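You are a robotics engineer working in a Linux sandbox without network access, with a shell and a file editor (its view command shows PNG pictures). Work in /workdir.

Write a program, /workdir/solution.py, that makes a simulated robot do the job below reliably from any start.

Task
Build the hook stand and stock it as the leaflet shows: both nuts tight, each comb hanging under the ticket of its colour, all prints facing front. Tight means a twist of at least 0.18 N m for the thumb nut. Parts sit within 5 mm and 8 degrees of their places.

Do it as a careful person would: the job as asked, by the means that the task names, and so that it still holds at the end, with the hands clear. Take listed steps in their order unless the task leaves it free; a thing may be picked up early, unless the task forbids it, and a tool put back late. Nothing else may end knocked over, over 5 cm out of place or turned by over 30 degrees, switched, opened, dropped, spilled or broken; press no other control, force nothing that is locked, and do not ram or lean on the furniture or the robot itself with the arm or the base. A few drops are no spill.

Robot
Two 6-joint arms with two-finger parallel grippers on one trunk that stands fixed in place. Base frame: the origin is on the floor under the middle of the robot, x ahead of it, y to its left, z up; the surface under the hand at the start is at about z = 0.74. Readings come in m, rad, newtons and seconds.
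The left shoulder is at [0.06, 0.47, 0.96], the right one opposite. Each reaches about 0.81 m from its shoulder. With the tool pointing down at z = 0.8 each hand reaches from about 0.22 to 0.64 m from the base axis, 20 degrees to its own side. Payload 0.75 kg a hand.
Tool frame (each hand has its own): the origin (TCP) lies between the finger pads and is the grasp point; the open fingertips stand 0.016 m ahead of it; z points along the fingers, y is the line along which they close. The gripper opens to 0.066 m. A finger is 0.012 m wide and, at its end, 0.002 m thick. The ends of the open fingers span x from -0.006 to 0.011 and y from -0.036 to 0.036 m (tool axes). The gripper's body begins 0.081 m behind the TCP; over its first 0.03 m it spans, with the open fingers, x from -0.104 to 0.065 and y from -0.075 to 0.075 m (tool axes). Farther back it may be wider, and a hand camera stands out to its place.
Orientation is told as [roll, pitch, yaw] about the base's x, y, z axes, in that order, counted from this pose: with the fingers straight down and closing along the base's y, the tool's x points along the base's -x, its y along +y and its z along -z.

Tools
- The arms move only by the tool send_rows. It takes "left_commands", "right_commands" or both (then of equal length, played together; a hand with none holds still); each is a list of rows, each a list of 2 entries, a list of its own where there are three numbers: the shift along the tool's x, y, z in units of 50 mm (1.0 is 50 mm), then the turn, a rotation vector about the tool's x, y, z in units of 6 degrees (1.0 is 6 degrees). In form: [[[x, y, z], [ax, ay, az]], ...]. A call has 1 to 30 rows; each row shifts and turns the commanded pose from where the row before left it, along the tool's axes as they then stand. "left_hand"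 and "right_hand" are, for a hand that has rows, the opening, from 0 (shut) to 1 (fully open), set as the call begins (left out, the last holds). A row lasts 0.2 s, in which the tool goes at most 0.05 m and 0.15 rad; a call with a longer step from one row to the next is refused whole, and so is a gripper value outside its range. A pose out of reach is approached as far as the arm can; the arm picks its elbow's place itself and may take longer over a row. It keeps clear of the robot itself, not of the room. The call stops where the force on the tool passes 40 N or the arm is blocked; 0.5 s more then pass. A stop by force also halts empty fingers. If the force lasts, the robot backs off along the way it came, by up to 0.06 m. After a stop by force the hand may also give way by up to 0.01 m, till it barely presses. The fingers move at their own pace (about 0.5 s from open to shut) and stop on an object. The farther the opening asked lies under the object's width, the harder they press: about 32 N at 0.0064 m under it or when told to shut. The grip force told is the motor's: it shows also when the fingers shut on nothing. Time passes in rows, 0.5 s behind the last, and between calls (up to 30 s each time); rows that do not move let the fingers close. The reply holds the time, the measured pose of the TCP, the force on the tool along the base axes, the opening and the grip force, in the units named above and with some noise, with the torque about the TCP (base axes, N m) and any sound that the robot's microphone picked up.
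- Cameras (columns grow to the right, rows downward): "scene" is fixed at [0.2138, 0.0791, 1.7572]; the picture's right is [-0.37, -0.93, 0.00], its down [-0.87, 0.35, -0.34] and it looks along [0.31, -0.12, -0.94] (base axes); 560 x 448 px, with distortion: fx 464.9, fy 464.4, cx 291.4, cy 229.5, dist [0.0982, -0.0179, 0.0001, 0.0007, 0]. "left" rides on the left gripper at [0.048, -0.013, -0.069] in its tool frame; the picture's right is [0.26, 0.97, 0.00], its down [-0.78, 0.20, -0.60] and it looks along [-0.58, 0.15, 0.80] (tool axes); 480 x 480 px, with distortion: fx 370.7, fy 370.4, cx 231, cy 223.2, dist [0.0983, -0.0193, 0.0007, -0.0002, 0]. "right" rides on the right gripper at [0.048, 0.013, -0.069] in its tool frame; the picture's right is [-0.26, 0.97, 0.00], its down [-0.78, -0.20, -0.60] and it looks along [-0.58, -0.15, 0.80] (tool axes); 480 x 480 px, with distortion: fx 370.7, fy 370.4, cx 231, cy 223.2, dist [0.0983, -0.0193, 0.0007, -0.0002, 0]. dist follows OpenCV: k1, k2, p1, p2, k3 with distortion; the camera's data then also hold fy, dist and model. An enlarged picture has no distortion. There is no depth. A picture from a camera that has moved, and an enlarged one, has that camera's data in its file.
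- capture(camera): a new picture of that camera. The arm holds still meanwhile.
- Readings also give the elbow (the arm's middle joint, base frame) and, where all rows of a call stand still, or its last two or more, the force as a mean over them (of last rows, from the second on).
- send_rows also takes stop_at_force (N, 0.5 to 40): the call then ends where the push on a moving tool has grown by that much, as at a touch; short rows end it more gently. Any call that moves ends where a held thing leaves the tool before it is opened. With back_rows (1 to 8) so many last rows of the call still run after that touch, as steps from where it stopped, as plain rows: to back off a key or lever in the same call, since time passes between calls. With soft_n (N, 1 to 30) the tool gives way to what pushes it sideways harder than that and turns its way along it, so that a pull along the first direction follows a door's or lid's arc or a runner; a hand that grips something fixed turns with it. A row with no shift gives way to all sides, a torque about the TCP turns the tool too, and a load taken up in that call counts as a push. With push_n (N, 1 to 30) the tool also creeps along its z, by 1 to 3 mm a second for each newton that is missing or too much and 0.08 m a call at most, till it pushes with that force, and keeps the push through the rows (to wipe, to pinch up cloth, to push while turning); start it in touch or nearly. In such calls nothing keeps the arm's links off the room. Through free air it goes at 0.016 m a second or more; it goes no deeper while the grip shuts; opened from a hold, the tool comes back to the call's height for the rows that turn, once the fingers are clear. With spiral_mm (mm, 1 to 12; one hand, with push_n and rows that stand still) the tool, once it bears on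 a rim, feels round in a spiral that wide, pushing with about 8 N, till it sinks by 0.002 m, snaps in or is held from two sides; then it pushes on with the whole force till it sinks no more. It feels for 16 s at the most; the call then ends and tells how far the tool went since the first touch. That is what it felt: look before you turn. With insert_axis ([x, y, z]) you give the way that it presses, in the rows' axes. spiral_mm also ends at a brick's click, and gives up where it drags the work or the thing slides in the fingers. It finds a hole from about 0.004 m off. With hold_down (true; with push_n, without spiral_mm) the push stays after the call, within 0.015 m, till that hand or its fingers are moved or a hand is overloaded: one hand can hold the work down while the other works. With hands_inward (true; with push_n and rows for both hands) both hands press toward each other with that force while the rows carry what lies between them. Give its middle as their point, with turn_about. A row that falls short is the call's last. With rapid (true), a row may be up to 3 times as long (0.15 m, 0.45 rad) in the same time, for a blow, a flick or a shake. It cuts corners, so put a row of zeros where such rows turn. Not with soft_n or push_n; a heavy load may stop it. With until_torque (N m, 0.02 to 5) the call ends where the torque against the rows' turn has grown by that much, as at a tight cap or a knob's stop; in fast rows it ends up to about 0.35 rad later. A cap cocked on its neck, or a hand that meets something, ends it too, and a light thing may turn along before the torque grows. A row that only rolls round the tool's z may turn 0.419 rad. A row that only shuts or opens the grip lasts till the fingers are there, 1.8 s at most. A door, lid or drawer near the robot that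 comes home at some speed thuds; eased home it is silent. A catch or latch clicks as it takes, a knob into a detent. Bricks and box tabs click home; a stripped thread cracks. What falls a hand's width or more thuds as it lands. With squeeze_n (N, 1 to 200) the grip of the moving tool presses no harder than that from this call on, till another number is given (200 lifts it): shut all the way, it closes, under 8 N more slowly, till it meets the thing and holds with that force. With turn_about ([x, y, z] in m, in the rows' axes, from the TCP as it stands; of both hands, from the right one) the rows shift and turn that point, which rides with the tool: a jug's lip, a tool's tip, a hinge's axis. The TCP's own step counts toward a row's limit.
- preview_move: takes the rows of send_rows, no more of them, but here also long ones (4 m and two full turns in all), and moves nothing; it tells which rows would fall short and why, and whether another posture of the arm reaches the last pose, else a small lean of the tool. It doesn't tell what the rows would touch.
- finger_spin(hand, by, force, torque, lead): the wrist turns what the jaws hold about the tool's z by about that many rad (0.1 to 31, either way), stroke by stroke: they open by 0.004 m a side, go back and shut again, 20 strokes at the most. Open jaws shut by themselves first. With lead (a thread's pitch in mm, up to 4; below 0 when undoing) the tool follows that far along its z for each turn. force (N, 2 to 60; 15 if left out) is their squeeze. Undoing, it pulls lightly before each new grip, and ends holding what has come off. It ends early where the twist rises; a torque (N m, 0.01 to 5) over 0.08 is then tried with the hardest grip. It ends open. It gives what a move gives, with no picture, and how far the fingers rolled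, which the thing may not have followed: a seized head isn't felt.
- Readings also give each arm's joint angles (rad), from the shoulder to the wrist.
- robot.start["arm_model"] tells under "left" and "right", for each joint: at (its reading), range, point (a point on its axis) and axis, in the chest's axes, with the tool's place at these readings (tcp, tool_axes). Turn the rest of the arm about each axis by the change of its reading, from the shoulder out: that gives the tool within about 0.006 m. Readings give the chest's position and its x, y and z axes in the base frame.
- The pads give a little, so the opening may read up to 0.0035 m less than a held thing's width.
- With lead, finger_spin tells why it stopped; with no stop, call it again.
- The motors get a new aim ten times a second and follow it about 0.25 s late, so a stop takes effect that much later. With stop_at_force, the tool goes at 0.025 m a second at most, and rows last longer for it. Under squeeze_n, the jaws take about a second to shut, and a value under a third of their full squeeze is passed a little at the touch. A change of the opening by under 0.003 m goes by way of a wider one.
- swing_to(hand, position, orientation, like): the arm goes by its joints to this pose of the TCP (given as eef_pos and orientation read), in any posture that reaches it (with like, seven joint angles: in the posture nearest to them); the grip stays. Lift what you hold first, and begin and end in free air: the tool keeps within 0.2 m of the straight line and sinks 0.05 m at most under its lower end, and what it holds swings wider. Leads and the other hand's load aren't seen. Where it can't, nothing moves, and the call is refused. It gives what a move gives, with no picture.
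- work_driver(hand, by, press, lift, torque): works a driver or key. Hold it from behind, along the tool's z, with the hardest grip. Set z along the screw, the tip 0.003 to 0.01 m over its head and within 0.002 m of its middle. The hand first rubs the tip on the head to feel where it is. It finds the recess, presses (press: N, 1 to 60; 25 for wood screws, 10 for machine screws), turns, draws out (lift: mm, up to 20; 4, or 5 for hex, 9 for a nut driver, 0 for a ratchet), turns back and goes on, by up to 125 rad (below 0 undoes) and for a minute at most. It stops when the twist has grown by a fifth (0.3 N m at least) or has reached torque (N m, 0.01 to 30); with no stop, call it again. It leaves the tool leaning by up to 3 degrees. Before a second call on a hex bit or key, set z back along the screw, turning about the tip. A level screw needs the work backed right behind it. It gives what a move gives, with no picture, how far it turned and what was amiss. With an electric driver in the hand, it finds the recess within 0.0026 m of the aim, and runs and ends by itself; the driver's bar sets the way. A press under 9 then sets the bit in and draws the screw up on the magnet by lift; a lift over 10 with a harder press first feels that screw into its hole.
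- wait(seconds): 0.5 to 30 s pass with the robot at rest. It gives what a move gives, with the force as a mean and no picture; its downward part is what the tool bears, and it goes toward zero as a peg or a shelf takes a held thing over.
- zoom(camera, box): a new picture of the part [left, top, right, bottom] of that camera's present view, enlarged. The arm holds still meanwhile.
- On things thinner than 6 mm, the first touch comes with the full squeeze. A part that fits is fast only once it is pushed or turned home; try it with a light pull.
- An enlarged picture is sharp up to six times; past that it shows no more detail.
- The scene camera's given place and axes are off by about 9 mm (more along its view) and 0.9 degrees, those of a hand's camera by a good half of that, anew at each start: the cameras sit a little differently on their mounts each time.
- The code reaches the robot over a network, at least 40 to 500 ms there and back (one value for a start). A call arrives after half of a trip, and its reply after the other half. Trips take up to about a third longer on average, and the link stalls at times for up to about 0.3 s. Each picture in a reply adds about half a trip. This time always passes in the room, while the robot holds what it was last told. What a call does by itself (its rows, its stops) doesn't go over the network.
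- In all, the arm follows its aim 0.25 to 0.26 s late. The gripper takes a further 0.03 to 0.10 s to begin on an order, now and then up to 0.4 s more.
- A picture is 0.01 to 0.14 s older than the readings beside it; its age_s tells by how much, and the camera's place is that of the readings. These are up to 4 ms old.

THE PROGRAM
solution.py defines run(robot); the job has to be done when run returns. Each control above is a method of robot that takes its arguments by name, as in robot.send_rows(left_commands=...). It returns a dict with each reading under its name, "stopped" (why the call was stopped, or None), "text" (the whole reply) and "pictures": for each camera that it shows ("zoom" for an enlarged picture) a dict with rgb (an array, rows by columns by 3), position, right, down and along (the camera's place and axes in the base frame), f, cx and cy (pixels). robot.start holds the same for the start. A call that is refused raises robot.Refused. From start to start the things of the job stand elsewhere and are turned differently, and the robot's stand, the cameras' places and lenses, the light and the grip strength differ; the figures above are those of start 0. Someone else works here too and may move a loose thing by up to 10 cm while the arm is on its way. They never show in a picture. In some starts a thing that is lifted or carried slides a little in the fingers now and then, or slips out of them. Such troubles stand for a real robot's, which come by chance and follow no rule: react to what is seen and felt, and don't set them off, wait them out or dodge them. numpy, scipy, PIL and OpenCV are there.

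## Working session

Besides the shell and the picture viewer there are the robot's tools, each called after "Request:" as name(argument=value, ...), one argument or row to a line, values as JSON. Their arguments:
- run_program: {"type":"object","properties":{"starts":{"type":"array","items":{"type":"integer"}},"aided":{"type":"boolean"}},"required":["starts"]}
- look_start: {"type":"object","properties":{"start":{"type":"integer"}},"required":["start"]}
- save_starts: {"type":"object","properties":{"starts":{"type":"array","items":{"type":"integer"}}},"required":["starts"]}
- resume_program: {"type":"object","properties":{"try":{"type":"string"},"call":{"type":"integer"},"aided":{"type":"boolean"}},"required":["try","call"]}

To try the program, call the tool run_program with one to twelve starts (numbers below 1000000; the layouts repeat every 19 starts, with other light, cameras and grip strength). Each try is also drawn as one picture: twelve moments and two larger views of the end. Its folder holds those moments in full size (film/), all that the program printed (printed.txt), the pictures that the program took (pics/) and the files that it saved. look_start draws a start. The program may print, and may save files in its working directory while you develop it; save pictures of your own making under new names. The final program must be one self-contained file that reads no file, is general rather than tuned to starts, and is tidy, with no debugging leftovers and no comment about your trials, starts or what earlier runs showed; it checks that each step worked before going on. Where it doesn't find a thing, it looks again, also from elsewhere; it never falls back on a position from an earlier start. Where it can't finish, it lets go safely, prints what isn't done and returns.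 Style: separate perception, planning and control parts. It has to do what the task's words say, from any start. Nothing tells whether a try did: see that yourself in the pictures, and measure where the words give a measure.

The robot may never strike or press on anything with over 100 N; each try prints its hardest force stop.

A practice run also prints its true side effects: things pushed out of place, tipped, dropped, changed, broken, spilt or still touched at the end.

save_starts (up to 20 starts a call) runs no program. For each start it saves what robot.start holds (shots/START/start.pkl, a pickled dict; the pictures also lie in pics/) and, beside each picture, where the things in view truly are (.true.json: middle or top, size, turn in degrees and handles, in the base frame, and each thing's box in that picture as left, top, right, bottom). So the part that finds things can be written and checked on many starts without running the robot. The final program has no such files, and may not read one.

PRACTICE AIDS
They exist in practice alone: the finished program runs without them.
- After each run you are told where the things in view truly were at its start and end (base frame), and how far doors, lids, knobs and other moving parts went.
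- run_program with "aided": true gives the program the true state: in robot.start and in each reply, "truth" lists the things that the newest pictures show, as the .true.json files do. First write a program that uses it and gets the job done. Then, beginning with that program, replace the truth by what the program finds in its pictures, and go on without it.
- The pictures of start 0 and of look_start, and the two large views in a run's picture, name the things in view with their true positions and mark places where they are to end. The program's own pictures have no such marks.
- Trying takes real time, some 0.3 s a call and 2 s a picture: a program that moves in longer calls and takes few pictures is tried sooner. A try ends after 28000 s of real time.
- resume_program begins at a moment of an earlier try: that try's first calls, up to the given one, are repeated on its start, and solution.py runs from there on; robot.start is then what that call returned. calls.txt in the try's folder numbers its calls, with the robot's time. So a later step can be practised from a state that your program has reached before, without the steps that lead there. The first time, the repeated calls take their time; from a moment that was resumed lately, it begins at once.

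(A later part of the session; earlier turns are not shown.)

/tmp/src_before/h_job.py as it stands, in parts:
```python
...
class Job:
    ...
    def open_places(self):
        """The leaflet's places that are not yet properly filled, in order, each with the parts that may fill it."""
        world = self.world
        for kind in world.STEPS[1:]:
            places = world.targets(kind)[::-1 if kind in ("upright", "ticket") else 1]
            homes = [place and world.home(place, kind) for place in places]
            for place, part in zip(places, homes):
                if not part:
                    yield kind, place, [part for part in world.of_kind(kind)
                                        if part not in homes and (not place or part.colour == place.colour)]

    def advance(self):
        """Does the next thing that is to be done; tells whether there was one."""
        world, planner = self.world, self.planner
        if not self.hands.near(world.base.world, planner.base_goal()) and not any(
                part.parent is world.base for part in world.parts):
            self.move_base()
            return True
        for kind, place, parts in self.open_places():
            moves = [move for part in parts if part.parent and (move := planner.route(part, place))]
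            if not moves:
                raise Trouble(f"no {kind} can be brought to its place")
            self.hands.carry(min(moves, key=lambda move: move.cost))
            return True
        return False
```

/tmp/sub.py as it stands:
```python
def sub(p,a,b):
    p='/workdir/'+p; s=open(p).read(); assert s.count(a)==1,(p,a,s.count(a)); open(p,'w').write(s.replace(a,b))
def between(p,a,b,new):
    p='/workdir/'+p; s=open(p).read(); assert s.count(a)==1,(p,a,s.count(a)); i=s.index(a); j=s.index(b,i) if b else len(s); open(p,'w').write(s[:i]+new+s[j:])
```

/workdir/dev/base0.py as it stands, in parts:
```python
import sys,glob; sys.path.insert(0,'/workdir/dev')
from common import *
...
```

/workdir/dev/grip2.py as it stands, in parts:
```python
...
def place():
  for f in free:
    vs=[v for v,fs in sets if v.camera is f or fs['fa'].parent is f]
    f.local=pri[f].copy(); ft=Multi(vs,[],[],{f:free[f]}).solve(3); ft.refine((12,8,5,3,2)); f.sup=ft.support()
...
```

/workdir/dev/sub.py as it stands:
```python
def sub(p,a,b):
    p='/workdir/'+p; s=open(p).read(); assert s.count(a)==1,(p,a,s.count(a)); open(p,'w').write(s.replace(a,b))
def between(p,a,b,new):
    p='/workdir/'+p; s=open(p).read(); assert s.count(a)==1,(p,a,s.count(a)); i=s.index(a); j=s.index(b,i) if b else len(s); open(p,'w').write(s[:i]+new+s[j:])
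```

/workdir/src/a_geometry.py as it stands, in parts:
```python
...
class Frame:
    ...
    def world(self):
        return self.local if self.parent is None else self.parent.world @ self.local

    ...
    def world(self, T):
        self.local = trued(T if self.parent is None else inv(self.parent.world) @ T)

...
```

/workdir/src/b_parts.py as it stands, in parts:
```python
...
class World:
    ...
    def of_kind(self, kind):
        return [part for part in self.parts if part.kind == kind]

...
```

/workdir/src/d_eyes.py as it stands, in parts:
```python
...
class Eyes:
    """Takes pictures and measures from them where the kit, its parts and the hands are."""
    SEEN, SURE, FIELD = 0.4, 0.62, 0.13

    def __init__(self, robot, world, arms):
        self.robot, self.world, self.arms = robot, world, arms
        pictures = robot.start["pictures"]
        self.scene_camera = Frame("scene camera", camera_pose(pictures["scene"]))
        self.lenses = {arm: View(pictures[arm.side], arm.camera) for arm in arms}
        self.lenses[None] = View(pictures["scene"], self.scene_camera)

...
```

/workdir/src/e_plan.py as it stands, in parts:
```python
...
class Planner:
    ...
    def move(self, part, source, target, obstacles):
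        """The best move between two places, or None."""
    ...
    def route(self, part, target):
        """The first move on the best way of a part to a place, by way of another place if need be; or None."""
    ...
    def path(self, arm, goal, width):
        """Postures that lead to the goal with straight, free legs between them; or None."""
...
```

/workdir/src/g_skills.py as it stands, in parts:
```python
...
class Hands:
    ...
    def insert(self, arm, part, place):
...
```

```bash
cd /workdir && cut -c1-250 runs/024_start0/log.txt | head -120
```

```text
[615 948s 165r]  route hook 4.66 2.8s
[615 948s 168r]  route hook 4.58 2.5s
[615 948s 169r]  route hook 4.56 1.9s
[615 948s 171r]  route hook 4.56 2.1s
[615 948s 171r] CARRY hook right cost 4.56 width 27 open [44.8 44.8] from [ 469.7 -340.   786.1    0.4    0. ] to [426.7  35.  908.5   0.7   0.7] depth 12 z [-0.   6.4 -7.7] [-0.2  6.4 -7.7] xz -0.6 strain 0.00 0.16
[615 948s 172r]   path right 1 0.1s
[617 960s 178r]  look1 x1.0 000_right:0.82/766 | hook:0.83/143 | right hand [-0.5  0.7  0.4  0.   0.1  0. ]; hook [-0.2 -0.3 -0.  -0.3 -0.   0.2]; base [ 0.4 -0.   0.1 -0.  -0.  -0.1] 0.6s
[619 963s 180r]    step err [ 0.8 -0.2  0.4] 0.4d lag [  2.4  22.6 -50.7 -29.8  16.1   7.3] F [-10.5  -0.2   3.2] 
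[620 964s 181r]    step err [ 1.8  0.9 -0.6] 0.2d lag [  0.8  18.1 -45.5 -34.3  18.1  12. ] F [ 1.3 -1.1  3.7] 
[621 964s 183r]  look2 x1.0 001_right:0.78/765 | hook:0.75/191 | right hand [ 0.1 -0.2 -0.2  0.   0.1 -0. ]; hook [-0.   0.5  0.   0.4  0.2 -0.2]; base [ 0.4  0.8  0.1 -0.  -0.  -0.2] 0.7s
[622 966s 183r]    step err [ 2.1 -0.5  0.3] 0.2d lag [  1.7  15.5 -38.  -32.2  16.7  11.2] F [ 2.  -0.1  3. ] 
[623 967s 184r]    step err [ 1.  -0.2 -0.3] 0.3d lag [  2.1  12.7 -33.3 -30.6  15.2   9.4] F [ 3.7 -1.5  2.9] 
[624 968s 185r]    step err [ 0.1  0.7 -0.2] 0.2d lag [  0.5  11.6 -31.8 -30.7  15.2   6.6] F [ 2.5 -2.2  4. ] 
[625 969s 185r]   width 0.0 -> 26.0 force 32.0
[626 972s 187r]   path right 2 0.4s
[628 979s 195r]   lookout [ 45.1 255.9 150. ] 1.7s
[628 979s 195r]   path left 1 0.1s
[633 985s 207r]  look3 x1.0 002_zoom:0.64/761 003_zoom:0.64/1072 004_left:0.66/687 005_right:0.68/652 | hook:0.58/768 bar:0.61/742 | left hand [-0.2 -0.8 -0.8 -0.1  0.1 -0. ]; right hand [ 0.1  0.3  0.5  0.2 -0.   0. ]; hook [-0.6 -0.   0.1  0.3 -0.1
[633 985s 210r]  look4 x3.5 002_zoom:0.63/762 003_zoom:0.64/1102 004_left:0.66/692 005_right:0.69/648 | hook:0.59/769 | left hand [-0.1 -0.1  0.1  0.   0.   0. ]; right hand [-0.   0.   0.1 -0.   0.  -0. ]; hook [-0.6  0.   0.1  0.3 -0.  -0.1]; base 
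[633 985s 210r]   watch: s 44.8 off [ 7.4 -2.4 -0.   6.5 -2.4  0. ] turn 1.8 spread [1.2 0.9 0.7 1.3 1.7 0.9]
[634 993s 215r]    step err [ 0.4 -0.8 -6.3] 0.4d lag [  5.3 -15.5  11.5  11.5   3.1 -26.1] F [14.4 13.8  0.9] s 35.8 off [ 0.4 -0.8 -0.2  0.4 -0.8 -0. ]
[635 995s 216r]    step err [-0.2  0.7  2. ] 0.3d lag [  2.1 -11.   10.1  18.1   8.1 -31.1] F [-2.5 -3.7  0.4] s 34.0 off [-0.   0.5 -0.  -0.1  0.5  0.1]
[636 996s 217r]    step err [0.1 0.7 3.8] 0.3d lag [  3.4  -9.2  17.2  13.4   1.1 -26.2] F [1.8 1.9 3.6] s 28.8 off [0.  0.8 0.1 0.2 0.8 0.1]
[637 996s 218r]    step err [-1.  -0.4 -0.1] 0.3d lag [  1.6  -5.2  10.9  16.5   4.2 -29.6] F [1.9 2.4 4.1] s 20.8 off [-0.9 -0.1 -0.3 -0.9 -0.1 -0.3]
[638 997s 219r]    step err [-0.7 -0.5 -1.9] 0.3d lag [  1.2  -6.7   8.9  18.2   3.3 -34.7] F [-6.  -6.7  0.7] s 15.5 off [-1.3 -0.5 -0.1 -1.3 -0.5  0. ]
[639 998s 220r]    step err [-0.3 -0.6  0.1] 0.2d lag [  2.   -3.2   1.8  14.4   6.6 -30.3] F [-8.5 -7.3  1. ] s 15.5 off [-0.7 -0.8  0.  -0.7 -0.8  0.1]
[642 998s 225r]  look5 x1.0 006_zoom:0.63/736 007_zoom:0.61/1082 008_right:0.66/605 | hook:0.60/655 bar:0.55/638 | left hand [ 0.1 -0.1 -0.4 -0.  -0.  -0. ]; right hand [-0.1 -0.2 -0.3  0.1  0.  -0. ]; hook [-0.2 -0.1  0.3  0.2 -0.1 -0.3]; bar [ 0.  
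[642 998s 227r]  look6 x3.5 006_zoom:0.62/743 007_zoom:0.60/1093 008_right:0.66/602 | hook:0.59/660 | left hand [-0.1  0.1  0.5  0.  -0.  -0. ]; right hand [-0.   0.5  0.4 -0.1 -0.   0. ]; hook [ 0.  -0.  -0.   0.  -0.2 -0.2]; base [-0.1 -0.1  0.1  0
[642 998s 227r]   watch: s 15.3 off [-0.3 -0.7  0.1 -0.3 -0.7  0.1] turn 0.3 spread [0.7 0.8 0.7 1.3 2.  0.9]
[643 1005s 230r]    step err [0.5 1.3 1.5] 0.7d lag [  2.3  -3.6   4.7   8.1   8.6 -23.6] F [2.3 2.9 4.5] s 13.8 off [ 0.3  1.1  0.2  0.4  1.1 -0. ]
[644 1006s 231r]    step err [-0.  -1.5 -2.1] 0.5d lag [  2.6  -4.9   3.5  15.4   5.9 -30.8] F [-12.4 -12.3  -1.2] s 8.8 off [ 0.1 -1.1 -0.2  0.1 -1.1  0.1]
[645 1007s 232r]    step err [0.6 0.5 2.3] 0.3d lag [  2.8  -3.8   8.2  15.7   3.9 -29.5] F [1.2 1.  2.6] s 8.0 off [ 0.8 -0.6 -0.1  0.7 -0.6  0.1]
[646 1008s 233r]    step err [0.2 0.8 0.9] 0.2d lag [  2.   -4.1  11.   16.2   4.9 -31.5] F [1.7 2.4 4.1] s 6.0 off [ 1.   0.2 -0.1  1.   0.2 -0. ]
[647 1009s 234r]    step err [-0.2  0.2  0.1] 0.1d lag [  1.2  -3.5  10.3  17.2   6.1 -31. ] F [2.2 3.1 4.6] s 1.0 off [ 0.9  0.4 -0.1  0.8  0.4  0. ]
[648 1010s 234r]    step err [0.3 0.3 2.4] 0.2d lag [  1.9  -1.9  14.3  16.2   2.4 -30.9] F [2.3 2.  5.6] s 0.3 off [1.2 0.7 0.1 1.2 0.7 0.1]
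[650 1012s 237r]   width 44.8 -> 44.6 force 0.0
[654 1014s 241r]  look7 x1.0 009_zoom:0.61/750 010_right:0.73/650 011_zoom:0.57/853 | hook:0.67/633 | left hand [ 0.1 -0.1 -0.   0.   0.  -0. ]; right hand [ 0.3 -0.3  0.4 -0.   0.   0. ]; hook [ 0.5 -0.4 -0.  -0.1 -0.6 -0. ]; base [ 0.1 -0.3  0.   0
[654 1014s 241r]  done; misfit [0.8 0.6]
[654 1014s 241r] CHECKPOINT 654 hook
[654 1014s 243r]  route hook 4.64 2.0s
[654 1014s 245r]  route hook 4.57 1.8s
[654 1014s 247r]  route hook 4.64 1.9s
[654 1014s 247r] CARRY hook right cost 4.57 width 27 open [44.8 44.8] from [ 469.3 -288.   786.1    0.4    0. ] to [427.6 -32.8 909.6   0.8   0.2] depth 12 z [-0.   5.  -8.7] [-0.1  5.  -8.7] xz 0.5 strain 0.00 0.00
[654 1014s 247r]   path right 2 0.2s
[657 1030s 253r]  look8 x1.0 012_right:0.63/545 | hook:0.74/215 | right hand [-0.7 -0.4 -0.2 -0.1 -0.   0. ]; hook [-0.3  0.1  0.  -0.2 -0.2  0.2] 0.3s
[659 1032s 254r]    step err [ 0.2  0.3 -0.8] 0.4d lag [  1.4  12.3 -34.4 -25.6  12.9   4.6] F [-9.2 -1.6  3.1] 
[660 1033s 255r]    step err [0.3 0.1 0.2] 0.5d lag [  2.2  12.  -33.8 -28.1  12.5   3.5] F [-8.6 -1.4  3.8] 
[661 1033s 256r]  look9 x1.0 013_right:0.66/359 | hook:0.80/238 | right hand [ 0.5  0.1  0.2 -0.1  0.  -0.1]; hook [ 0.6  0.   0.  -0.2 -0.2 -0.2] 0.2s
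[662 1035s 257r]    step err [2.7 0.8 1.7] 0.4d lag [  2.1  11.7 -26.5 -29.8  11.9   4.9] F [3.3 0.5 3.7] 
[663 1036s 257r]    step err [ 0.  -0.5 -0.5] 0.5d lag [  3.1  11.1 -27.7 -30.7  13.5   7.3] F [ 2.7 -0.5  3.8] 
[664 1037s 258r]    step err [-0.9 -0.9 -1.1] 0.2d lag [  5.    9.  -28.7 -30.2  11.2   8.6] F [-4.6 -2.5  4.8] 
[665 1038s 258r]   width 0.0 -> 25.8 force 32.3
[666 1040s 260r]   path right 3 0.4s
[669 1048s 267r]   lookout False 1.9s
[673 1048s 274r]  look10 x1.0 014_zoom:0.67/956 015_zoom:0.64/1121 016_left:0.64/705 017_right:0.74/686 | hook:0.69/755 bar:0.60/811 | left hand [-0.4  0.5  0.2 -0.   0.1  0.1]; right hand [-0.4 -0.7  0.1  0.   0.   0. ]; hook [ 0.3  0.   0.2  0.5 -0
[673 1048s 274r]   watch: s 38.0 off [ 1.  -3.6  0.1  0.8 -3.6  0.1] turn 1.0 spread [1.  0.7 0.7 1.4 1.8 0.8]
[674 1055s 277r]    step err [-0.1 -0.5  0.1] 0.4d lag [  3.5  -2.4   6.6   7.5  -2.9 -28.8] F [0.8 0.2 3.9] s 32.0 off [-0.1 -0.5  0.  -0.1 -0.5  0.1]
[675 1056s 277r]    step err [0.6 0.8 0.9] 0.1d lag [  1.8  -1.7   8.   11.    1.  -28.2] F [3.6 2.2 3.5] s 26.0 off [ 0.5  0.7 -0.1  0.6  0.7 -0.1]
[676 1057s 278r]    step err [-0.6  0.5 -1.3] 0.3d lag [  0.7  -3.9   7.5   9.7   1.7 -24.9] F [1.7 2.4 3.4] s 19.3 off [-0.8  0.7 -0.2 -0.7  0.7 -0.1]
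[677 1058s 279r]    step err [ 0.  -0.2 -0.7] 0.3d lag [  0.8  -5.3   8.1  11.    0.7 -28.7] F [1.1 0.5 2.8] s 16.8 off [-0.4 -0.  -0.1 -0.3 -0.   0. ]
[678 1059s 280r]    step err [-0.2 -0.4  0.1] 0.3d lag [  1.1  -2.8   3.7  10.1   3.4 -29. ] F [2.1 2.5 3.5] s 15.5 off [-0.3 -0.4  0.  -0.3 -0.4  0.1]
[681 1059s 284r]  look11 x1.0 018_zoom:0.65/943 019_zoom:0.60/1172 020_right:0.75/690 | hook:0.68/684 bar:0.55/675 | left hand [ 0.2  0.6 -0.7 -0.1  0.1  0. ]; right hand [ 0.3 -0.1 -0.6  0.   0.  -0. ]; hook [-0.1 -0.   0.2 -0.1  0.1 -0.1]; bar [-0.
[681 1059s 284r]   watch: s 14.8 off [-0.  -0.4  0.1 -0.2 -0.4 -0.1] turn 0.5 spread [0.6 0.7 0.9 1.6 2.4 0.9]
[682 1064s 286r]    step err [-0.5 -1.2 -2.4] 0.2d lag [  2.   -0.5  -8.5   7.8  12.2 -19.5] F [-10.9  -8.2  -0.2] s 9.3 off [-0.6 -1.3  0.  -0.5 -1.3  0.1]
[683 1064s 287r]    step err [0.4 0.9 2.1] 0.3d lag [  2.3  -0.5  -2.6   5.2   8.7 -23.7] F [0.1 0.5 3.7] s 8.5 off [-0.1 -0.4 -0.  -0.1 -0.4 -0.1]
[684 1065s 288r]    step err [-0.1  0.2  1.2] 0.3d lag [  2.1   3.4  -6.6   3.   13.2 -24.3] F [1.9 2.1 5. ] s 6.8 off [-0.2 -0.1  0.  -0.3 -0.1 -0.2]
[685 1066s 289r]    step err [0.2 0.2 0.3] 0.1d lag [  2.5   1.5  -2.    2.9   8.9 -24.9] F [1.4 2.3 4.2] s 1.3 off [ 0.   0.1  0.1 -0.1  0.1 -0.1]
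[686 1067s 290r]    step err [0.3 0.4 1. ] 0.1d lag [  2.    2.3  -0.2   3.9   9.  -26.8] F [0.9 1.9 6.4] s -0.7 off [ 0.3  0.5  0.1  0.2  0.5 -0.1]
[687 1068s 291r]    step err [0.3 0.4 3. ] 0.2d lag [  2.    4.8   5.1   4.9   3.8 -28.5] F [0.5 0.9 7.7] s -0.7 off [ 0.6  0.9  0.2  0.5  0.9 -0.1]
[689 1070s 293r]   width 44.8 -> 44.8 force 0.0
[693 1072s 298r]  look12 x1.0 021_zoom:0.62/971 022_right:0.72/917 023_zoom:0.59/947 | hook:0.69/704 | left hand [ 0.4 -0.5 -0.8 -0.   0.  -0. ]; right hand [-0.3 -0.3  0.1  0.1 -0.1 -0. ]; hook [ 0.1  1.2 -0.   0.4 -1.2 -0.1]; base [-0.1 -0.1 -0.1  
[693 1072s 298r]  done; misfit [1.5 1.3]
[693 1072s 298r] CHECKPOINT 693 hook
[693 1072s 302r]  route hook 7.05 4.0s
[693 1072s 305r]  route hook 7.05 3.4s
[693 1072s 305r] CARRY hook right cost 7.05 width 27 open [44.8 44.8] from [ 469.  -236.   786.1    0.4    0. ] to [ 429.7 -100.3  909.9    1.1    0.8] depth 12 z [-0.   1.7 -9.8] [-0.2  1.7 -9.9] xz 0.2 strain 0.00 0.01
[693 1072s 306r]   path right 2 0.2s
[696 1087s 312r]  look13 x1.0 024_right:0.63/538 | hook:0.68/232 | right hand [ 0.6 -0.7  0.2 -0.1  0.1 -0.1]; hook [ 0.2 -0.4  0.   0.2  0.2 -0.2] 0.4s
[698 1090s 313r]    step err [1.4 0.8 1.7] 0.3d lag [  0.6  10.  -17.   -8.    8.2 -21.2] F [-5.2 -2.2  2.3] 
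[699 1091s 313r]    step err [1.2 0.1 0.2] 0.4d lag [  3.3   8.2 -13.4 -13.5   7.6 -17.1] F [3.6 0.4 4. ] 
[700 1091s 315r]  look14 x1.0 025_right:0.67/467 | hook:0.70/250 | right hand [-1.7  0.2 -0.3 -0.  -0.2  0.1]; hook [-1.3  0.   0.   0.1 -0.9  0.2] 0.4s
[701 1092s 315r]    step err [-0.1 -0.8  0.3] 0.4d lag [  4.7   9.9 -15.5 -13.4   7.7 -15.1] F [1.6 0.8 4.2] 
[702 1093s 316r]    step err [-2.7  0.4 -2.7] 0.9d lag [  1.2   5.  -16.4 -11.6   3.4 -14.9] F [-8.3 -3.6  2.8] 
[703 1095s 317r]    step err [ 2.  -0.1  0.3] 0.5d lag [  2.1   4.8 -15.   -9.    9.3 -11.2] F [ 7.8  4.2 -2. ] 
[704 1096s 318r]    step err [ 0.2  0.8 -0.2] 0.3d lag [  0.2   4.8 -16.1  -8.3  14.5 -16.6] F [ 9.1  3.8 -3.8] 
[705 1097s 319r]   width 0.0 -> 26.0 force 31.9
[706 1100s 321r]   path right 3 0.2s
[709 1105s 326r]   lookout False 1.0s
[713 1105s 332r]  look15 x1.0 026_zoom:0.66/893 027_zoom:0.57/971 028_left:0.65/724 029_right:0.68/542 | hook:0.57/679 bar:0.62/690 | left hand [-0.5 -0.2  0.8  0.  -0.2 -0. ]; right hand [-0.6 -0.6 -0.2 -0.  -0.1 -0. ]; hook [ 0.4  0.   0.2 -0.  -0.
[713 1105s 334r]  look16 x3.5 026_zoom:0.62/893 027_zoom:0.53/968 028_left:0.64/725 029_right:0.67/543 | hook:0.52/674 | left hand [ 0.2  0.2  0.1  0.   0.  -0. ]; right hand [-0.4 -0.   0.2  0.  -0.1 -0. ]; hook [ 0.4  0.   0.3 -0.5 -0.6 -0.7]; base
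[713 1105s 334r]   watch: s 45.0 off [0.6 2.3 2.1 0.8 2.3 2.7] turn 1.3 spread [1.4 0.8 0.9 1.8 1.9 0.9]
[714 1113s 338r]    step err [-0.1 -1.2 -5.2] 0.6d lag [  1.3  -9.8   3.5   2.1  -0.9 -24.6] F [13.6 12.   2.5] s 36.8 off [-0.2 -1.2 -0.1 -0.1 -1.2  0.2]
[715 1114s 339r]    step err [0.3 0.3 1.2] 0.2d lag [  2.7 -10.6   8.5  -1.2  -5.  -23.8] F [13.4 11.1  2.3] s 33.3 off [ 0.3 -0.1  0.   0.3 -0.1 -0.1]
[716 1115s 340r]    step err [ 0.  -0.4  0.9] 0.3d lag [  3.1  -5.8   3.   -0.8  -0.5 -25. ] F [4.  3.6 3.1] s 25.8 off [ 0.1 -0.5  0.2  0.1 -0.5  0. ]
[717 1116s 340r]    step err [0.2 0.  3.6] 0.6d lag [  3.3   0.8   3.5  -1.   -1.7 -21.7] F [2.7 2.5 3.7] s 24.0 off [ 1.  -0.1  0.3  1.  -0.1  0.1]
[718 1117s 341r]    step err [-0.3 -1.  -1.8] 0.3d lag [  3.1   0.6  -1.6   2.3   0.8 -26.4] F [-9.6 -7.3 -1. ] s 15.8 off [-0.2 -1.  -0.1 -0.4 -1.   0.1]
[719 1118s 342r]    step err [-0.5 -0.  -0. ] 0.3d lag [  2.    3.1  -6.    3.4   4.2 -26.4] F [-4.8 -5.1  0.4] s 15.5 off [-0.5 -0.3 -0.1 -0.6 -0.3  0. ]
[722 1118s 347r]  look17 x1.0 030_zoom:0.61/891 031_zoom:0.45/1041 032_right:0.63/629 | hook:0.57/616 bar:0.56/583 | left hand [-2.4  0.2  0.3  0.  -0.3  0.1]; right hand [-0.6  0.1 -0.3 -0.  -0.2  0. ]; hook [-0.  -0.   0.   0.3 -0.1 -0.1]; bar [ 0.
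[722 1118s 349r]  look18 x3.5 030_zoom:0.61/892 031_zoom:0.55/1028 032_right:0.63/617 | hook:0.54/616 | left hand [ 1.8 -1.   0.3  0.1 -0.1 -0.2]; right hand [ 0.2 -0.   0.1  0.   0.1 -0. ]; hook [ 0.  -0.  -0.   0.2 -0.  -0.1]; base [-0.  -0.1  0.1 
[722 1118s 349r]   watch: s 16.0 off [-0.4  0.2 -0.2 -0.4  0.2  0.1] turn 0.7 spread [0.9 0.7 0.9 1.9 2.3 1. ]
[723 1124s 354r]    step err [-0.4  1.8 -0.5] 0.3d lag [  0.4  -1.6  -0.2  -0.6   2.1 -24. ] F [ 9.9 10.   1.7] s 12.5 off [-0.6  1.9 -0.  -0.5  1.9 -0.1]
[724 1125s 355r]    step err [-0.7  0.8 -0.1] 0.4d lag [ -1.6  -2.    0.1  -0.3   2.3 -24. ] F [12. 10.  1.] s 9.3 off [-0.7  0.8  0.1 -0.6  0.8  0.1]
[725 1126s 356r]    step err [-0.1 -0.2  1.1] 0.3d lag [  0.2   0.4  -0.8  -4.8   1.5 -22.9] F [-2.8 -0.5  2.1] s 7.5 off [-0.8  0.6  0.1 -0.7  0.6 -0.1]
[726 1127s 358r]    step err [ 0.1 -0.2 -0.5] 0.3d lag [  1.2  -3.4   4.1  -6.   -4.8 -23.7] F [-2.  -0.2  3.6] s 4.0 off [-0.8  0.4 -0.  -0.7  0.4 -0.1]
[727 1128s 359r]    step err [0.1 0.2 1.1] 0.2d lag [  1.   -1.7   4.9  -5.6  -5.2 -22.4] F [0.9 1.6 4.3] s 2.0 off [-0.7  0.6  0.1 -0.6  0.6 -0. ]
[728 1129s 361r]    step err [0.5 0.1 2.3] 0.2d lag [  1.4   1.1   7.9  -5.2  -7.6 -21.9] F [3.  2.7 9.8] s 1.5 off [-0.1  0.7 -0.   0.   0.7 -0.2]
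[729 1130s 362r]    step err [0.4 0.2 2.7] 0.3d lag [  1.3   4.9  10.1  -4.1  -9.2 -23.1] F [ 5.   4.7 14.9] s 1.0 off [ 0.3  0.9  0.2  0.5  0.9 -0.1]
[731 1133s 366r]   width 44.8 -> 45.0 force 0.1
[735 1134s 371r]  look19 x1.0 033_zoom:0.59/937 034_right:0.64/770 035_zoom:0.53/928 | hook:0.64/694 | left hand [ 0.7 -0.4 -0.3 -0.   0.2 -0.1]; right hand [ 0.2 -0.3  0.4 -0.   0.1 -0. ]; hook [ 0.2  1.5 -0.  -0.5 -1.1  0.4]; base [ 0.2 -0.3  0.  -
[735 1134s 371r]  done; misfit [1.5 1.3]
[735 1134s 371r] CHECKPOINT 735 hook
[735 1134s 376r]  route hook None 4.9s
```

View /workdir/runs/024_start0/film.png

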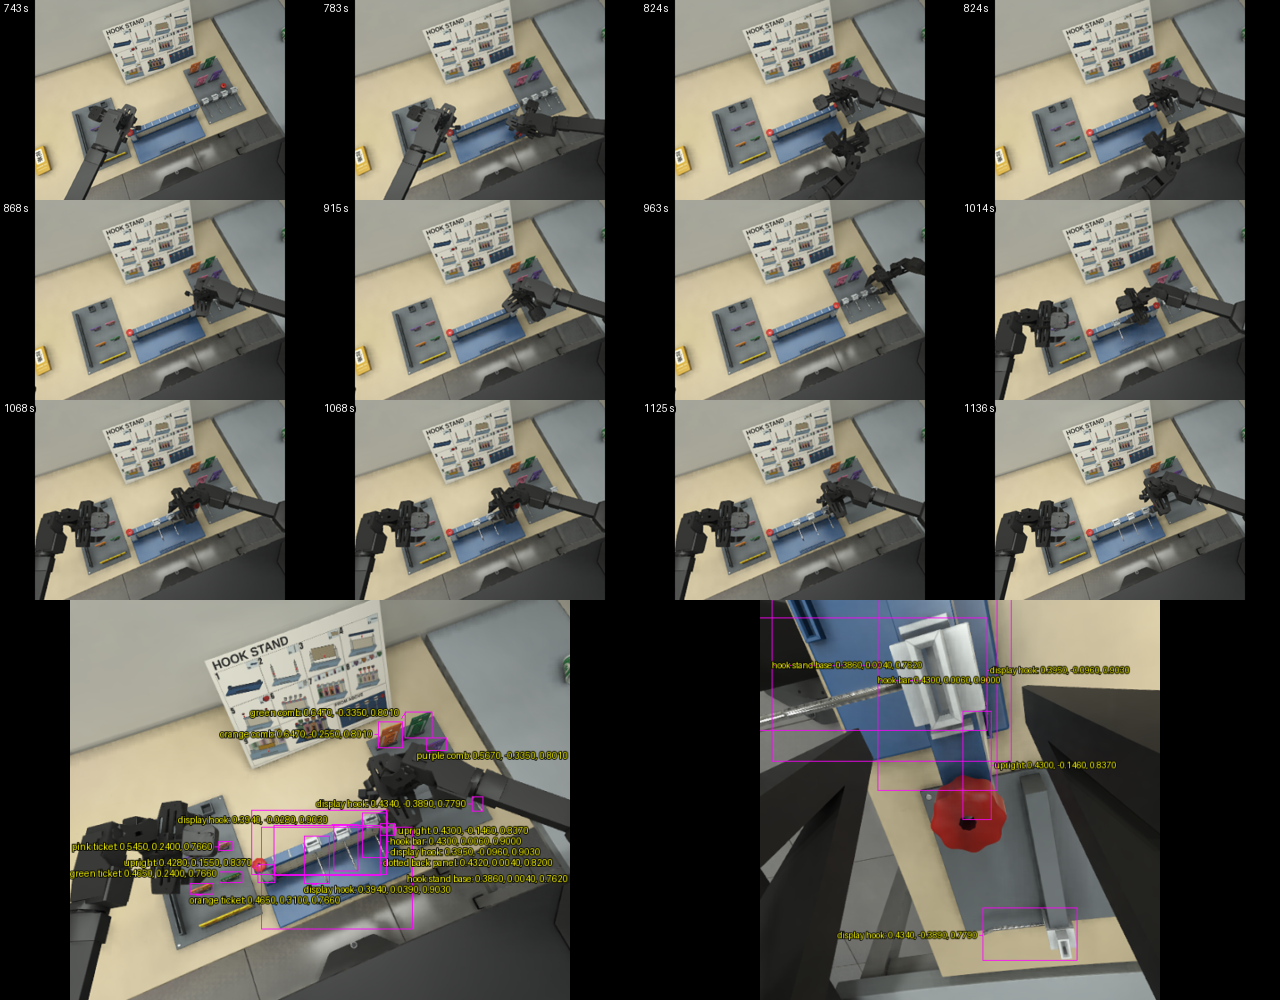

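```bash
cd /workdir && cat > /tmp/e3.py <<'EOF'
import sys; sys.path.insert(0,'/workdir/dev')
from sub import *
sub('src/d_eyes.py','0.4, 0.62, 0.13','0.4, 0.55, 0.13')
sub('src/h_job.py','''            for place, part in zip(places, homes):
                if not part:
                    yield kind, place, [part for part in world.of_kind(kind)
                                        if part not in homes and (not place or part.colour == place.colour)]
''','''            for i, place in enumerate(places):
                if not homes[i]:
                    yield kind, place, {part: 1.5 * (part in homes) for part in world.of_kind(kind)
                                        if part not in homes[:i] and (not place or part.colour == place.colour)}
''')
sub('src/h_job.py','''            moves = [move for part in parts if part.parent and (move := planner.route(part, place))]
''','''            moves = [move._replace(cost=move.cost + extra) for part, extra in parts.items()
                     if part.parent and (move := planner.route(part, place))]
''')
EOF
python3 /tmp/e3.py; ./mk.sh 024_start0:654 ticket
```

```text
(no output)
```

Request:
resume_program(
  try="024_start0",
  call=654,
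  aided=true,
)

```text
start 0: the program ran to its end; ended at 1093 s after 51 calls; force stops 0; side effects: hooks bar is still touched; picture: runs/025_start0/film.png
truly, at the start (base frame, m): hook stand base middle [0.577, -0.004, 0.762], turned -97.0 degrees; upright middle [0.655, 0.245, 0.829], turned -90.0 degrees; upright middle [0.655, 0.305, 0.829], turned -90.0 degrees; dotted back panel middle [0.52, 0.38, 0.812], turned 0.0 degrees; hook bar middle [0.438, -0.027, 0.751], turned -88.0 degrees; display hook middle [0.434, -0.233, 0.779], turned -90.0 degrees; green comb middle [0.647, -0.335, 0.801], turned -90.0 degrees; green ticket middle [0.465, 0.24, 0.766], turned -90.0 degrees; display hook middle [0.434, -0.285, 0.779], turned -90.0 degrees; pink comb middle [0.567, -0.255, 0.801], turned -90.0 degrees; pink ticket middle [0.545, 0.24, 0.766], turned -90.0 degrees; display hook middle [0.434, -0.337, 0.779], turned -90.0 degrees; orange comb middle [0.647, -0.255, 0.801], turned -90.0 degrees; orange ticket middle [0.465, 0.31, 0.766], turned -90.0 degrees; display hook middle [0.434, -0.389, 0.779], turned -90.0 degrees; purple comb middle [0.567, -0.335, 0.801], turned -90.0 degrees
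truly, at the end (base frame, m): hook stand base middle [0.383, 0.009, 0.763], turned -89.0 degrees; upright middle [0.428, -0.139, 0.846], turned 180.0 degrees; upright middle [0.422, 0.161, 0.841], turned 180.0 degrees; dotted back panel middle [0.428, 0.009, 0.822], turned -89.0 degrees; hook bar middle [0.425, 0.013, 0.907], turned -89.0 degrees; display hook middle [0.434, -0.233, 0.779], turned -90.0 degrees; green comb middle [0.647, -0.335, 0.801], turned -90.0 degrees; display hook middle [0.434, -0.285, 0.779], turned -90.0 degrees; pink comb middle [0.567, -0.255, 0.801], turned -90.0 degrees; pink ticket middle [0.545, 0.24, 0.766], turned -90.0 degrees; display hook middle [0.387, 0.114, 0.908], turned -89.0 degrees; orange comb middle [0.647, -0.255, 0.801], turned -90.0 degrees; orange ticket middle [0.465, 0.31, 0.766], turned -90.0 degrees; display hook middle [0.434, -0.389, 0.779], turned -90.0 degrees; purple comb middle [0.567, -0.335, 0.801], turned -90.0 degrees; purple ticket middle [0.545, 0.31, 0.766], turned -90.0 degrees
FAILED Trouble('there is no free way for the left arm') ['advance:2361', 'carry:2262', 'insert:2181', 'travel:2026', 'go:2021']
```

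```bash
cd /workdir && cut -c1-290 runs/025_start0/log.txt | head -120
```

```text
[654 1014s 59r]  route hook 4.64 2.3s
[654 1014s 61r]  route hook 4.57 1.8s
[654 1014s 61r]  route hook 0.95 0.3s
[654 1014s 63r]  route hook 4.64 1.8s
[654 1014s 63r] CARRY hook left cost 2.45 width 27 open [44.8 44.8] from [427.1  34.8 909.7   0.8   0.4] to [425.6 103.2 909.9   0.8   0.2] depth 12 z [ 0.1 -3.4 -9.4] [ 0.  -3.4 -9.4] xz 0.3 strain 0.09 0.00
[654 1014s 63r]   path left 1 0.2s
[656 1027s 71r]  look1 x1.0 000_left:0.53/936 | hook:0.70/220 | left hand [ 0.9  0.8  0.3 -0.   0.1  0.1]; hook [-1.2 -0.3  0.  -0.1 -0.9 -0.6]; base [ 0.4 -0.1 -0.  -0.1 -0.  -0.2] 1.1s
[658 1031s 73r]    step err [0.8 0.7 7.6] 0.3d lag [-6.4 -8.4 16.  -7.6 -0.2 38.3] F [ 2.2 -2.2  5.3] 
[659 1032s 73r]    step err [ 0.3 -0.1 -0.2] 0.2d lag [-6.1 -9.3 17.  -9.   0.1 42.6] F [ 1.4 -1.   4.2] 
[660 1032s 75r]  look2 x1.0 001_left:0.59/944 | hook:0.76/235 | left hand [ 0.5 -0.7 -0.   0.1  0.  -0. ]; hook [ 0.7  0.9  0.  -0.3  0.3 -0.1]; base [ 0.3 -0.2  0.  -0.   0.   0. ] 0.9s
[661 1034s 76r]    step err [-1.4 -0.8 -1.9] 0.2d lag [ -4.1 -10.4  12.2  -6.1   4.8  40.4] F [ 2.4 -3.8  3.2] 
[662 1035s 77r]    step err [-1.   0.7 -1.6] 0.3d lag [-3.7 -9.9  6.8 -6.7  5.9 39. ] F [-11.4   9.3  -0.5] 
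[663 1036s 78r]    step err [ 0.3  0.6 -0.9] 0.4d lag [ -5.5 -10.9   5.5  -4.6   6.3  35.9] F [-11.1  12.   -0.7] 
[664 1038s 79r]   width 0.0 -> 25.8 force 31.9
[665 1040s 81r]   path left 1 0.0s
[666 1042s 84r]   lookout False 1.0s
[670 1042s 91r]  look3 x1.0 002_zoom:0.63/486 003_zoom:0.63/720 004_right:0.65/628 005_left:0.74/746 | hook:0.58/618 bar:0.50/652 | left hand [-1.9 -0.3  0.2  0.1 -0.3 -0.2]; right hand [-1.6  0.2  0.2 -0.  -0.1 -0.2]; hook [-0.   0.  -0.8 -0.8 -1.4 -0.2]; bar [0.3 0.4 0.  0.  0.1 0.2]; ba
[670 1042s 91r]   watch: s 45.0 off [-2.8 -2.7  3.4 -2.9 -2.7  3. ] turn 0.9 spread [1.6 1.  0.9 1.7 2.3 1.2]
[671 1047s 93r]    step err [-0.3  0.4  0.9] 0.3d lag [-1.  -9.   0.  -6.4  9.8 41.7] F [ 12.2 -10.3   0.7] s 43.0 off [-0.4  0.4 -0.  -0.3  0.4 -0.1]
[672 1048s 94r]    step err [ 0.7 -0.   4.9] 0.6d lag [-1.1  0.6  0.1 -8.1 11.1 40.9] F [ 1.1 -1.9  4.5] s 37.0 off [ 0.5  0.1 -0.1  0.6  0.1 -0.1]
[673 1049s 95r]    step err [-0.3 -0.5 -0.4] 0.2d lag [-1.1 -0.2 -0.7 -4.6 12.5 39.9] F [ 1.1 -1.4  3.6] s 24.5 off [-0.1 -0.5  0.  -0.1 -0.5  0.1]
[674 1050s 95r]    step err [-0.2 -0.3  0.1] 0.3d lag [-1.1 -1.6  2.  -3.2  8.9 39.9] F [ 1.6 -1.7  4.2] s 20.8 off [-0.2 -0.5 -0.1 -0.2 -0.5 -0.1]
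[675 1051s 97r]    step err [ 0.1 -0.1 -0.2] 0.2d lag [-0.8 -1.   0.2 -3.2 11.9 38.2] F [ 1.8 -1.8  3.6] s 17.3 off [-0.  -0.2 -0.  -0.1 -0.2  0.1]
[676 1052s 98r]    step err [-0.5  0.3 -0.2] 0.2d lag [-0.5  0.7 -3.3 -3.1 13.8 38.1] F [ 1.2 -1.5  4.6] s 15.3 off [-0.5  0.2  0.  -0.5  0.2  0.1]
[679 1052s 102r]  look4 x1.0 006_zoom:0.65/503 007_zoom:0.62/783 008_left:0.69/760 | hook:0.54/574 bar:0.56/549 | left hand [-0.4  0.2 -0.1 -0.1 -0.2 -0. ]; right hand [ 1.8  0.1 -0.1  0.   0.1  0.2]; hook [ 0.  -0.  -0.   0.1  0.2  0.1]; bar [ 0.4  0.7  0.   1.1 -0.   0.3]; base [-0.2 -0.
[679 1052s 104r]  look5 x3.5 006_zoom:0.65/509 007_zoom:0.62/784 008_left:0.69/757 | hook:0.55/578 | hook [ 0.  -0.  -0.   0.3  0.2  0.1]; base [-0.  -0.  -0.  -0.  -0.1 -0. ] 1.6s
[679 1052s 104r]   watch: s 13.0 off [-0.3 -0.  -0.4 -0.4 -0.   0.3] turn 1.5 spread [1.  0.9 1.1 1.9 2.7 1.2]
[680 1057s 107r]    step err [-0.5  2.1 -2.7] 0.5d lag [ -4.7  -0.4 -10.6   1.6  14.7  36.7] F [-10.8   9.7  -1.4] s 7.3 off [-0.7  2.   0.  -0.6  2.   0. ]
[681 1058s 108r]    step err [-0.  -2.8  1.6] 0.4d lag [ 1.1 -0.7 -5.2 -2.3 17.4 42.6] F [ 1.4 -1.7  4.7] s 5.8 off [-0.6 -0.8  0.1 -0.5 -0.8  0.1]
[682 1058s 109r]    step err [-0.1  0.2  0.5] 0.2d lag [ 1.1  2.1 -8.5 -1.9 20.6 44.6] F [ 2.  -1.4  4.9] s 1.5 off [-0.8 -0.6  0.  -0.6 -0.6  0.1]
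[683 1059s 110r]    step err [ 0.1 -0.3  0.8] 0.1d lag [ 1.4  1.7 -5.  -2.4 17.3 44.2] F [ 1.8 -1.5  4.2] s -0.7 off [-0.6 -1.   0.1 -0.5 -1.   0.1]
[684 1061s 111r]    step err [ 0.9 -0.1  2.9] 0.4d lag [ 0.1  5.3 -1.9 -1.4 15.1 40.4] F [ 3.  -0.1  7.7] s -0.7 off [ 0.3 -1.1 -0.1  0.4 -1.1  0. ]
[686 1064s 114r]   width 44.8 -> 45.0 force 0.0
[690 1065s 119r]  look6 x1.0 009_zoom:0.66/760 010_left:0.69/901 011_zoom:0.57/768 | hook:0.69/643 | left hand [ 1.1  0.4  0.6 -0.1  0.3  0.1]; right hand [-0.   0.4 -0.5 -0.  -0.1  0.1]; hook [ 0.1 -0.7  0.  -0.5 -0.2  1.1]; base [ 0.3  0.5 -0.2 -0.1  0.1  0.1] 1.5s
[690 1065s 119r]  done; misfit [1.5 1.3]
[690 1065s 119r] CHECKPOINT 690 hook
[690 1065s 119r]  route bar 0.38 0.2s
[690 1065s 119r] CARRY bar left cost 0.38 width 20 open [37.8 37.8] from [427.3   3.3 889.4   1.1   0.9] to [424.8   1.  889.4   0.6   0.4] depth 31 z [ 0.1 -6.3 -7.8] [ 0.1 -6.4 -7.6] xz -0.6 strain 0.00 0.00
[690 1065s 119r]   path left None 0.0s
[690 1065s 119r]   path right 1 0.1s
[691 1072s 122r]   path left 2 0.2s
[694 1078s 127r]  look7 x1.0 012_left:0.75/537 | bar:0.61/211 | left hand [ 0.   0.5  0.4 -0.2  0.1 -0. ]; bar [-0.3 -2.1  0.  -1.2  0.2 -0.4]; base [-0.1  0.8 -0.1  0.1  0.   0.2] 0.6s
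[696 1081s 128r]    step err [-1.7  1.5 -3.2] 0.4d lag [-6.8 -7.6  0.3 -6.7 17.1 32.6] F [-9.2  9.   0.3] 
[697 1082s 129r]    step err [ 0.7  0.6 -0.4] 0.3d lag [-9.3 -8.1 -1.6 -0.8 18.2 25.6] F [-9.2  9.4  0.5] 
[698 1082s 130r]  look8 x1.0 013_left:0.64/500 | bar:0.48/250 | left hand [ 0.1  0.3 -0.4 -0.  -0.  -0. ]; bar [-0.2  1.4  0.   0.1  0.3 -0.3]; base [-0.2  0.6  0.   0.   0.   0.2] 0.6s
[698 1082s 131r]  look9 x3.5 013_left:0.59/518 | bar:0.40/250 | left hand [ 0.1  0.3  0.  -0.   0.  -0. ]; base [-0.1 -0.  -0.   0.  -0.   0. ] 0.7s
[699 1085s 133r]    step err [-0.8 -0.1 -1.4] 0.4d lag [ -8.2 -11.7   2.3  -5.4  12.2  32. ] F [-10.7   9.8   1.2] 
[700 1086s 133r]    step err [ 0.8 -1.   2.5] 0.2d lag [-6.7 -9.   5.  -8.1 15.7 39. ] F [-9.8  9.9  0.8] 
[701 1087s 134r]    step err [ 0.9 -1.7  1.4] 0.5d lag [ -3.7  -8.9   8.8 -11.7  22.2  43.5] F [-0.8  2.2  3.2] 
[702 1088s 134r]    step err [ 0.1 -1.7  0.1] 0.4d lag [ -1.8 -11.3  11.8  -8.4  25.1  36.3] F [ 1.2 -2.1  2.4] 
[703 1089s 135r]   width 0.0 -> 19.5 force 32.4
[704 1091s 139r]   path left None 0.4s
[704 1091s 139r]   path right 1 0.0s
[705 1093s 142r]   path left None 0.3s
```

View /workdir/runs/025_start0/film.png

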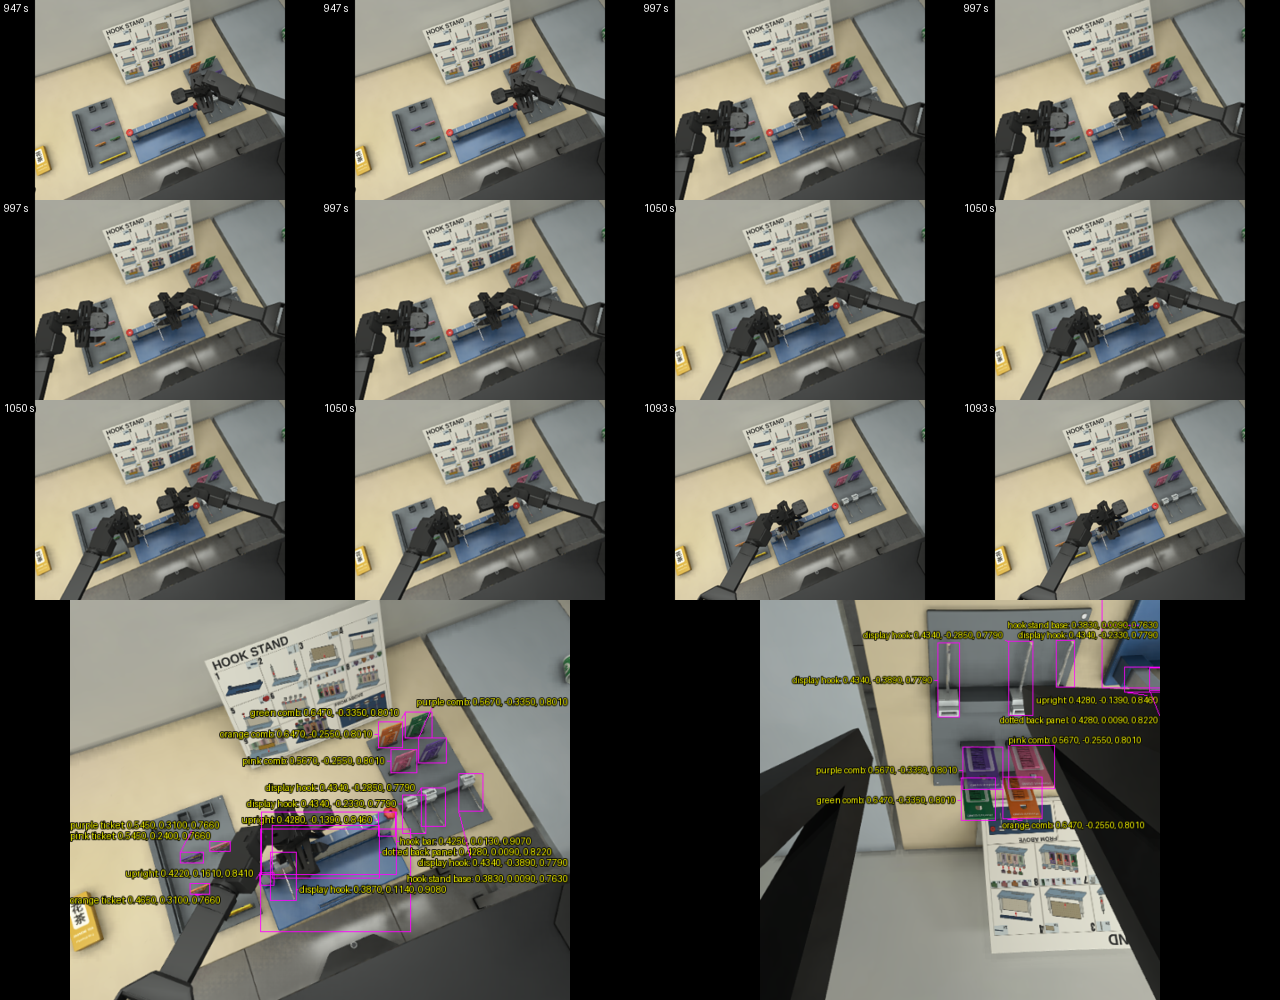

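```bash
cd /workdir && grep -h "width" runs/01[3-9]*/log.txt | grep -v CARRY | awk '{print $5,$6,$7,$8,$9}' | sort | uniq -c | sort -k4 -n | head -30; grep -h STOPPED runs/*/log.txt | cut -c1-250 | sort | uniq | head; cat dev/t_search.py dev/t_slide.py dev/sheet.py
```

```text
      1 0.0 -> 2.1 force 31.8
      1 0.0 -> 19.2 force 32.5
      1 0.0 -> 19.3 force 32.0
      1 0.0 -> 19.4 force 32.2
      1 0.0 -> 19.5 force 31.7
      1 0.0 -> 19.5 force 32.0
      1 21.0 -> 21.1 force 0.0
      1 0.0 -> 27.0 force 31.9
      1 0.0 -> 27.0 force 32.3
      1 0.0 -> 27.1 force 31.7
      1 0.0 -> 27.1 force 32.3
      1 0.0 -> 27.2 force 31.9
      1 0.0 -> 27.2 force 32.6
      1 0.0 -> 27.3 force 32.7
      1 0.0 -> 28.5 force 32.2
      1 0.0 -> 28.6 force 31.8
      1 37.8 -> 37.4 force 0.0
      1 37.8 -> 37.4 force 0.1
      1 37.8 -> 37.5 force 0.1
      1 38.0 -> 38.3 force 0.1
      1 38.0 -> 38.4 force 0.0
      1 44.8 -> 44.8 force 0.1
      1 44.8 -> 45.0 force 0.0
      1 44.8 -> 45.3 force 0.0
      1 44.8 -> 45.4 force 0.1
      1 44.8 -> 45.5 force 0.1
      1 46.5 -> 46.4 force 0.1
      1 46.5 -> 46.6 force 0.1
[463 681s 532r] STOPPED finger_spin the arm has no room for the strokes
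[467 651s 74r] STOPPED send_rows stopped in row 4 (left hand): the torque grew by the amount asked; the commanded pose is now the measured one
[469 809s 649r] STOPPED finger_spin the arm has no room for the strokes
[472 860s 698r] STOPPED finger_spin the arm has no room for the strokes
[509 738s 126r] STOPPED send_rows stopped in row 5 (left hand): the torque grew by the amount asked; the commanded pose is now the measured one
[527 778s 248r] STOPPED send_rows stopped in row 1 (left hand): the force on the tool passed its limit at 40 N (the readings are from after the stop); the commanded pose is now the measured one
from base0 import *
globals().update({k:v for k,v in dev().items() if k[:2]!='__'})
ims=[]
for run in sys.argv[1:]:
    r=Replay(run); old=undump(glob.glob(r.dir+'/state*')[0],r); j=Job(r); DEV['job']=j; w=j.world; e=j.eyes
    for a,b in zip(j.arms,old.arms): a.joints=b.joints; a.place_frames()
    e.scene_camera.local=old.eyes.scene_camera.local
    views=e.find_kit(); print(run)
    e.check_holders(views)
    for p in w.parts:
        if not p.parent: print(round(e.search(views,p),2))
    f=Fit(views,w.things()[1:],e.scenery(),{e.scene_camera:doubt(1e-3,1e-3)}); f.refine((1,))
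    ims+=[draw(v,f.edges) for v in views[1:]]
sheet(ims,'pics/a.png',4)
from base0 import *
globals().update({k:v for k,v in dev().items() if k[:2]!='__'})
def setup(n):
    r=Fake(n); j=Job(r); DEV['job']=j; w=j.world
    w.table.local=pose((0.47+OFF[n][0],OFF[n][1],0.74))
    for kind in KINDS:
        for part, place in zip(w.of_kind(kind), w.holders(kind)): w.put(part, place)
    for a in j.arms: a.joints=j.planner.parking(a); a.place_frames()
    for t in r.truth:
        c=t.get('centre') or t.get('middle')
        if 'base' in t['name']: w.lay(w.base,pose((c[0],c[1],0.74),about_z((t['yaw']+90)*DEG)))
        if 'bar' in t['name']: w.lay(w.of_kind('bar')[0],pose((c[0],c[1],0.74),about_z((t['yaw']+90)*DEG)))
    return j
if __name__=='__main__':
  for a in sys.argv[1:]:
    n=int(a.strip('r')); j=setup(n); w=j.world; pl=j.planner
    if 'r' in a: w.lay(w.base,w.base.world@at(yaw=180))
    if not w.base.parent: print(n,'no base'); continue
    w.lose(w.of_kind('bar')[0])
    print(n,brief(w.base.world),'goal',brief(pl.base_goal()))
    for k in range(9):
        if Hands.near(w.base.world,pl.base_goal()): break
        t=time.time(); way=pl.base_way()
        try: ms,wy=pl.slide(way)
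        except Trouble as e: print('  ',e,time.time()-t); break
        print('  ',len(wy),'/',len(way),[(m.arm.side[0],apply(m.grasp,PINCH)[:2].round(3).tolist(),m.grasp[:3,2].round(1).tolist()) for m in ms],brief(wy[-1])[[0,1,3]],f'{time.time()-t:.1f}s')
        w.lay(w.base,wy[-1])
import cv2,glob,sys,numpy as np,os
def sheet(fs,out,cols=4,size=None):
    ims=[]
    for f in fs:
        i=cv2.imread(f) if isinstance(f,str) else f
        if size: i=cv2.resize(i,(int(i.shape[1]*size/i.shape[0]),size),interpolation=cv2.INTER_AREA)
        if isinstance(f,str): cv2.putText(i,os.path.basename(f)[:-4],(3,14),0,0.5,(0,255,255),1)
        ims.append(i)
    H=max(i.shape[0] for i in ims); W=max(i.shape[1] for i in ims)
    rows=(len(ims)+cols-1)//cols
    M=np.zeros((rows*H,min(cols,len(ims))*W,3),np.uint8)
    for k,i in enumerate(ims): M[k//cols*H:k//cols*H+i.shape[0],k%cols*W:k%cols*W+i.shape[1]]=i
    cv2.imwrite(out,M)
if __name__=='__main__':
    sheet(sys.argv[3:],'/workdir/pics/a.png',int(sys.argv[1]),int(sys.argv[2]))
```

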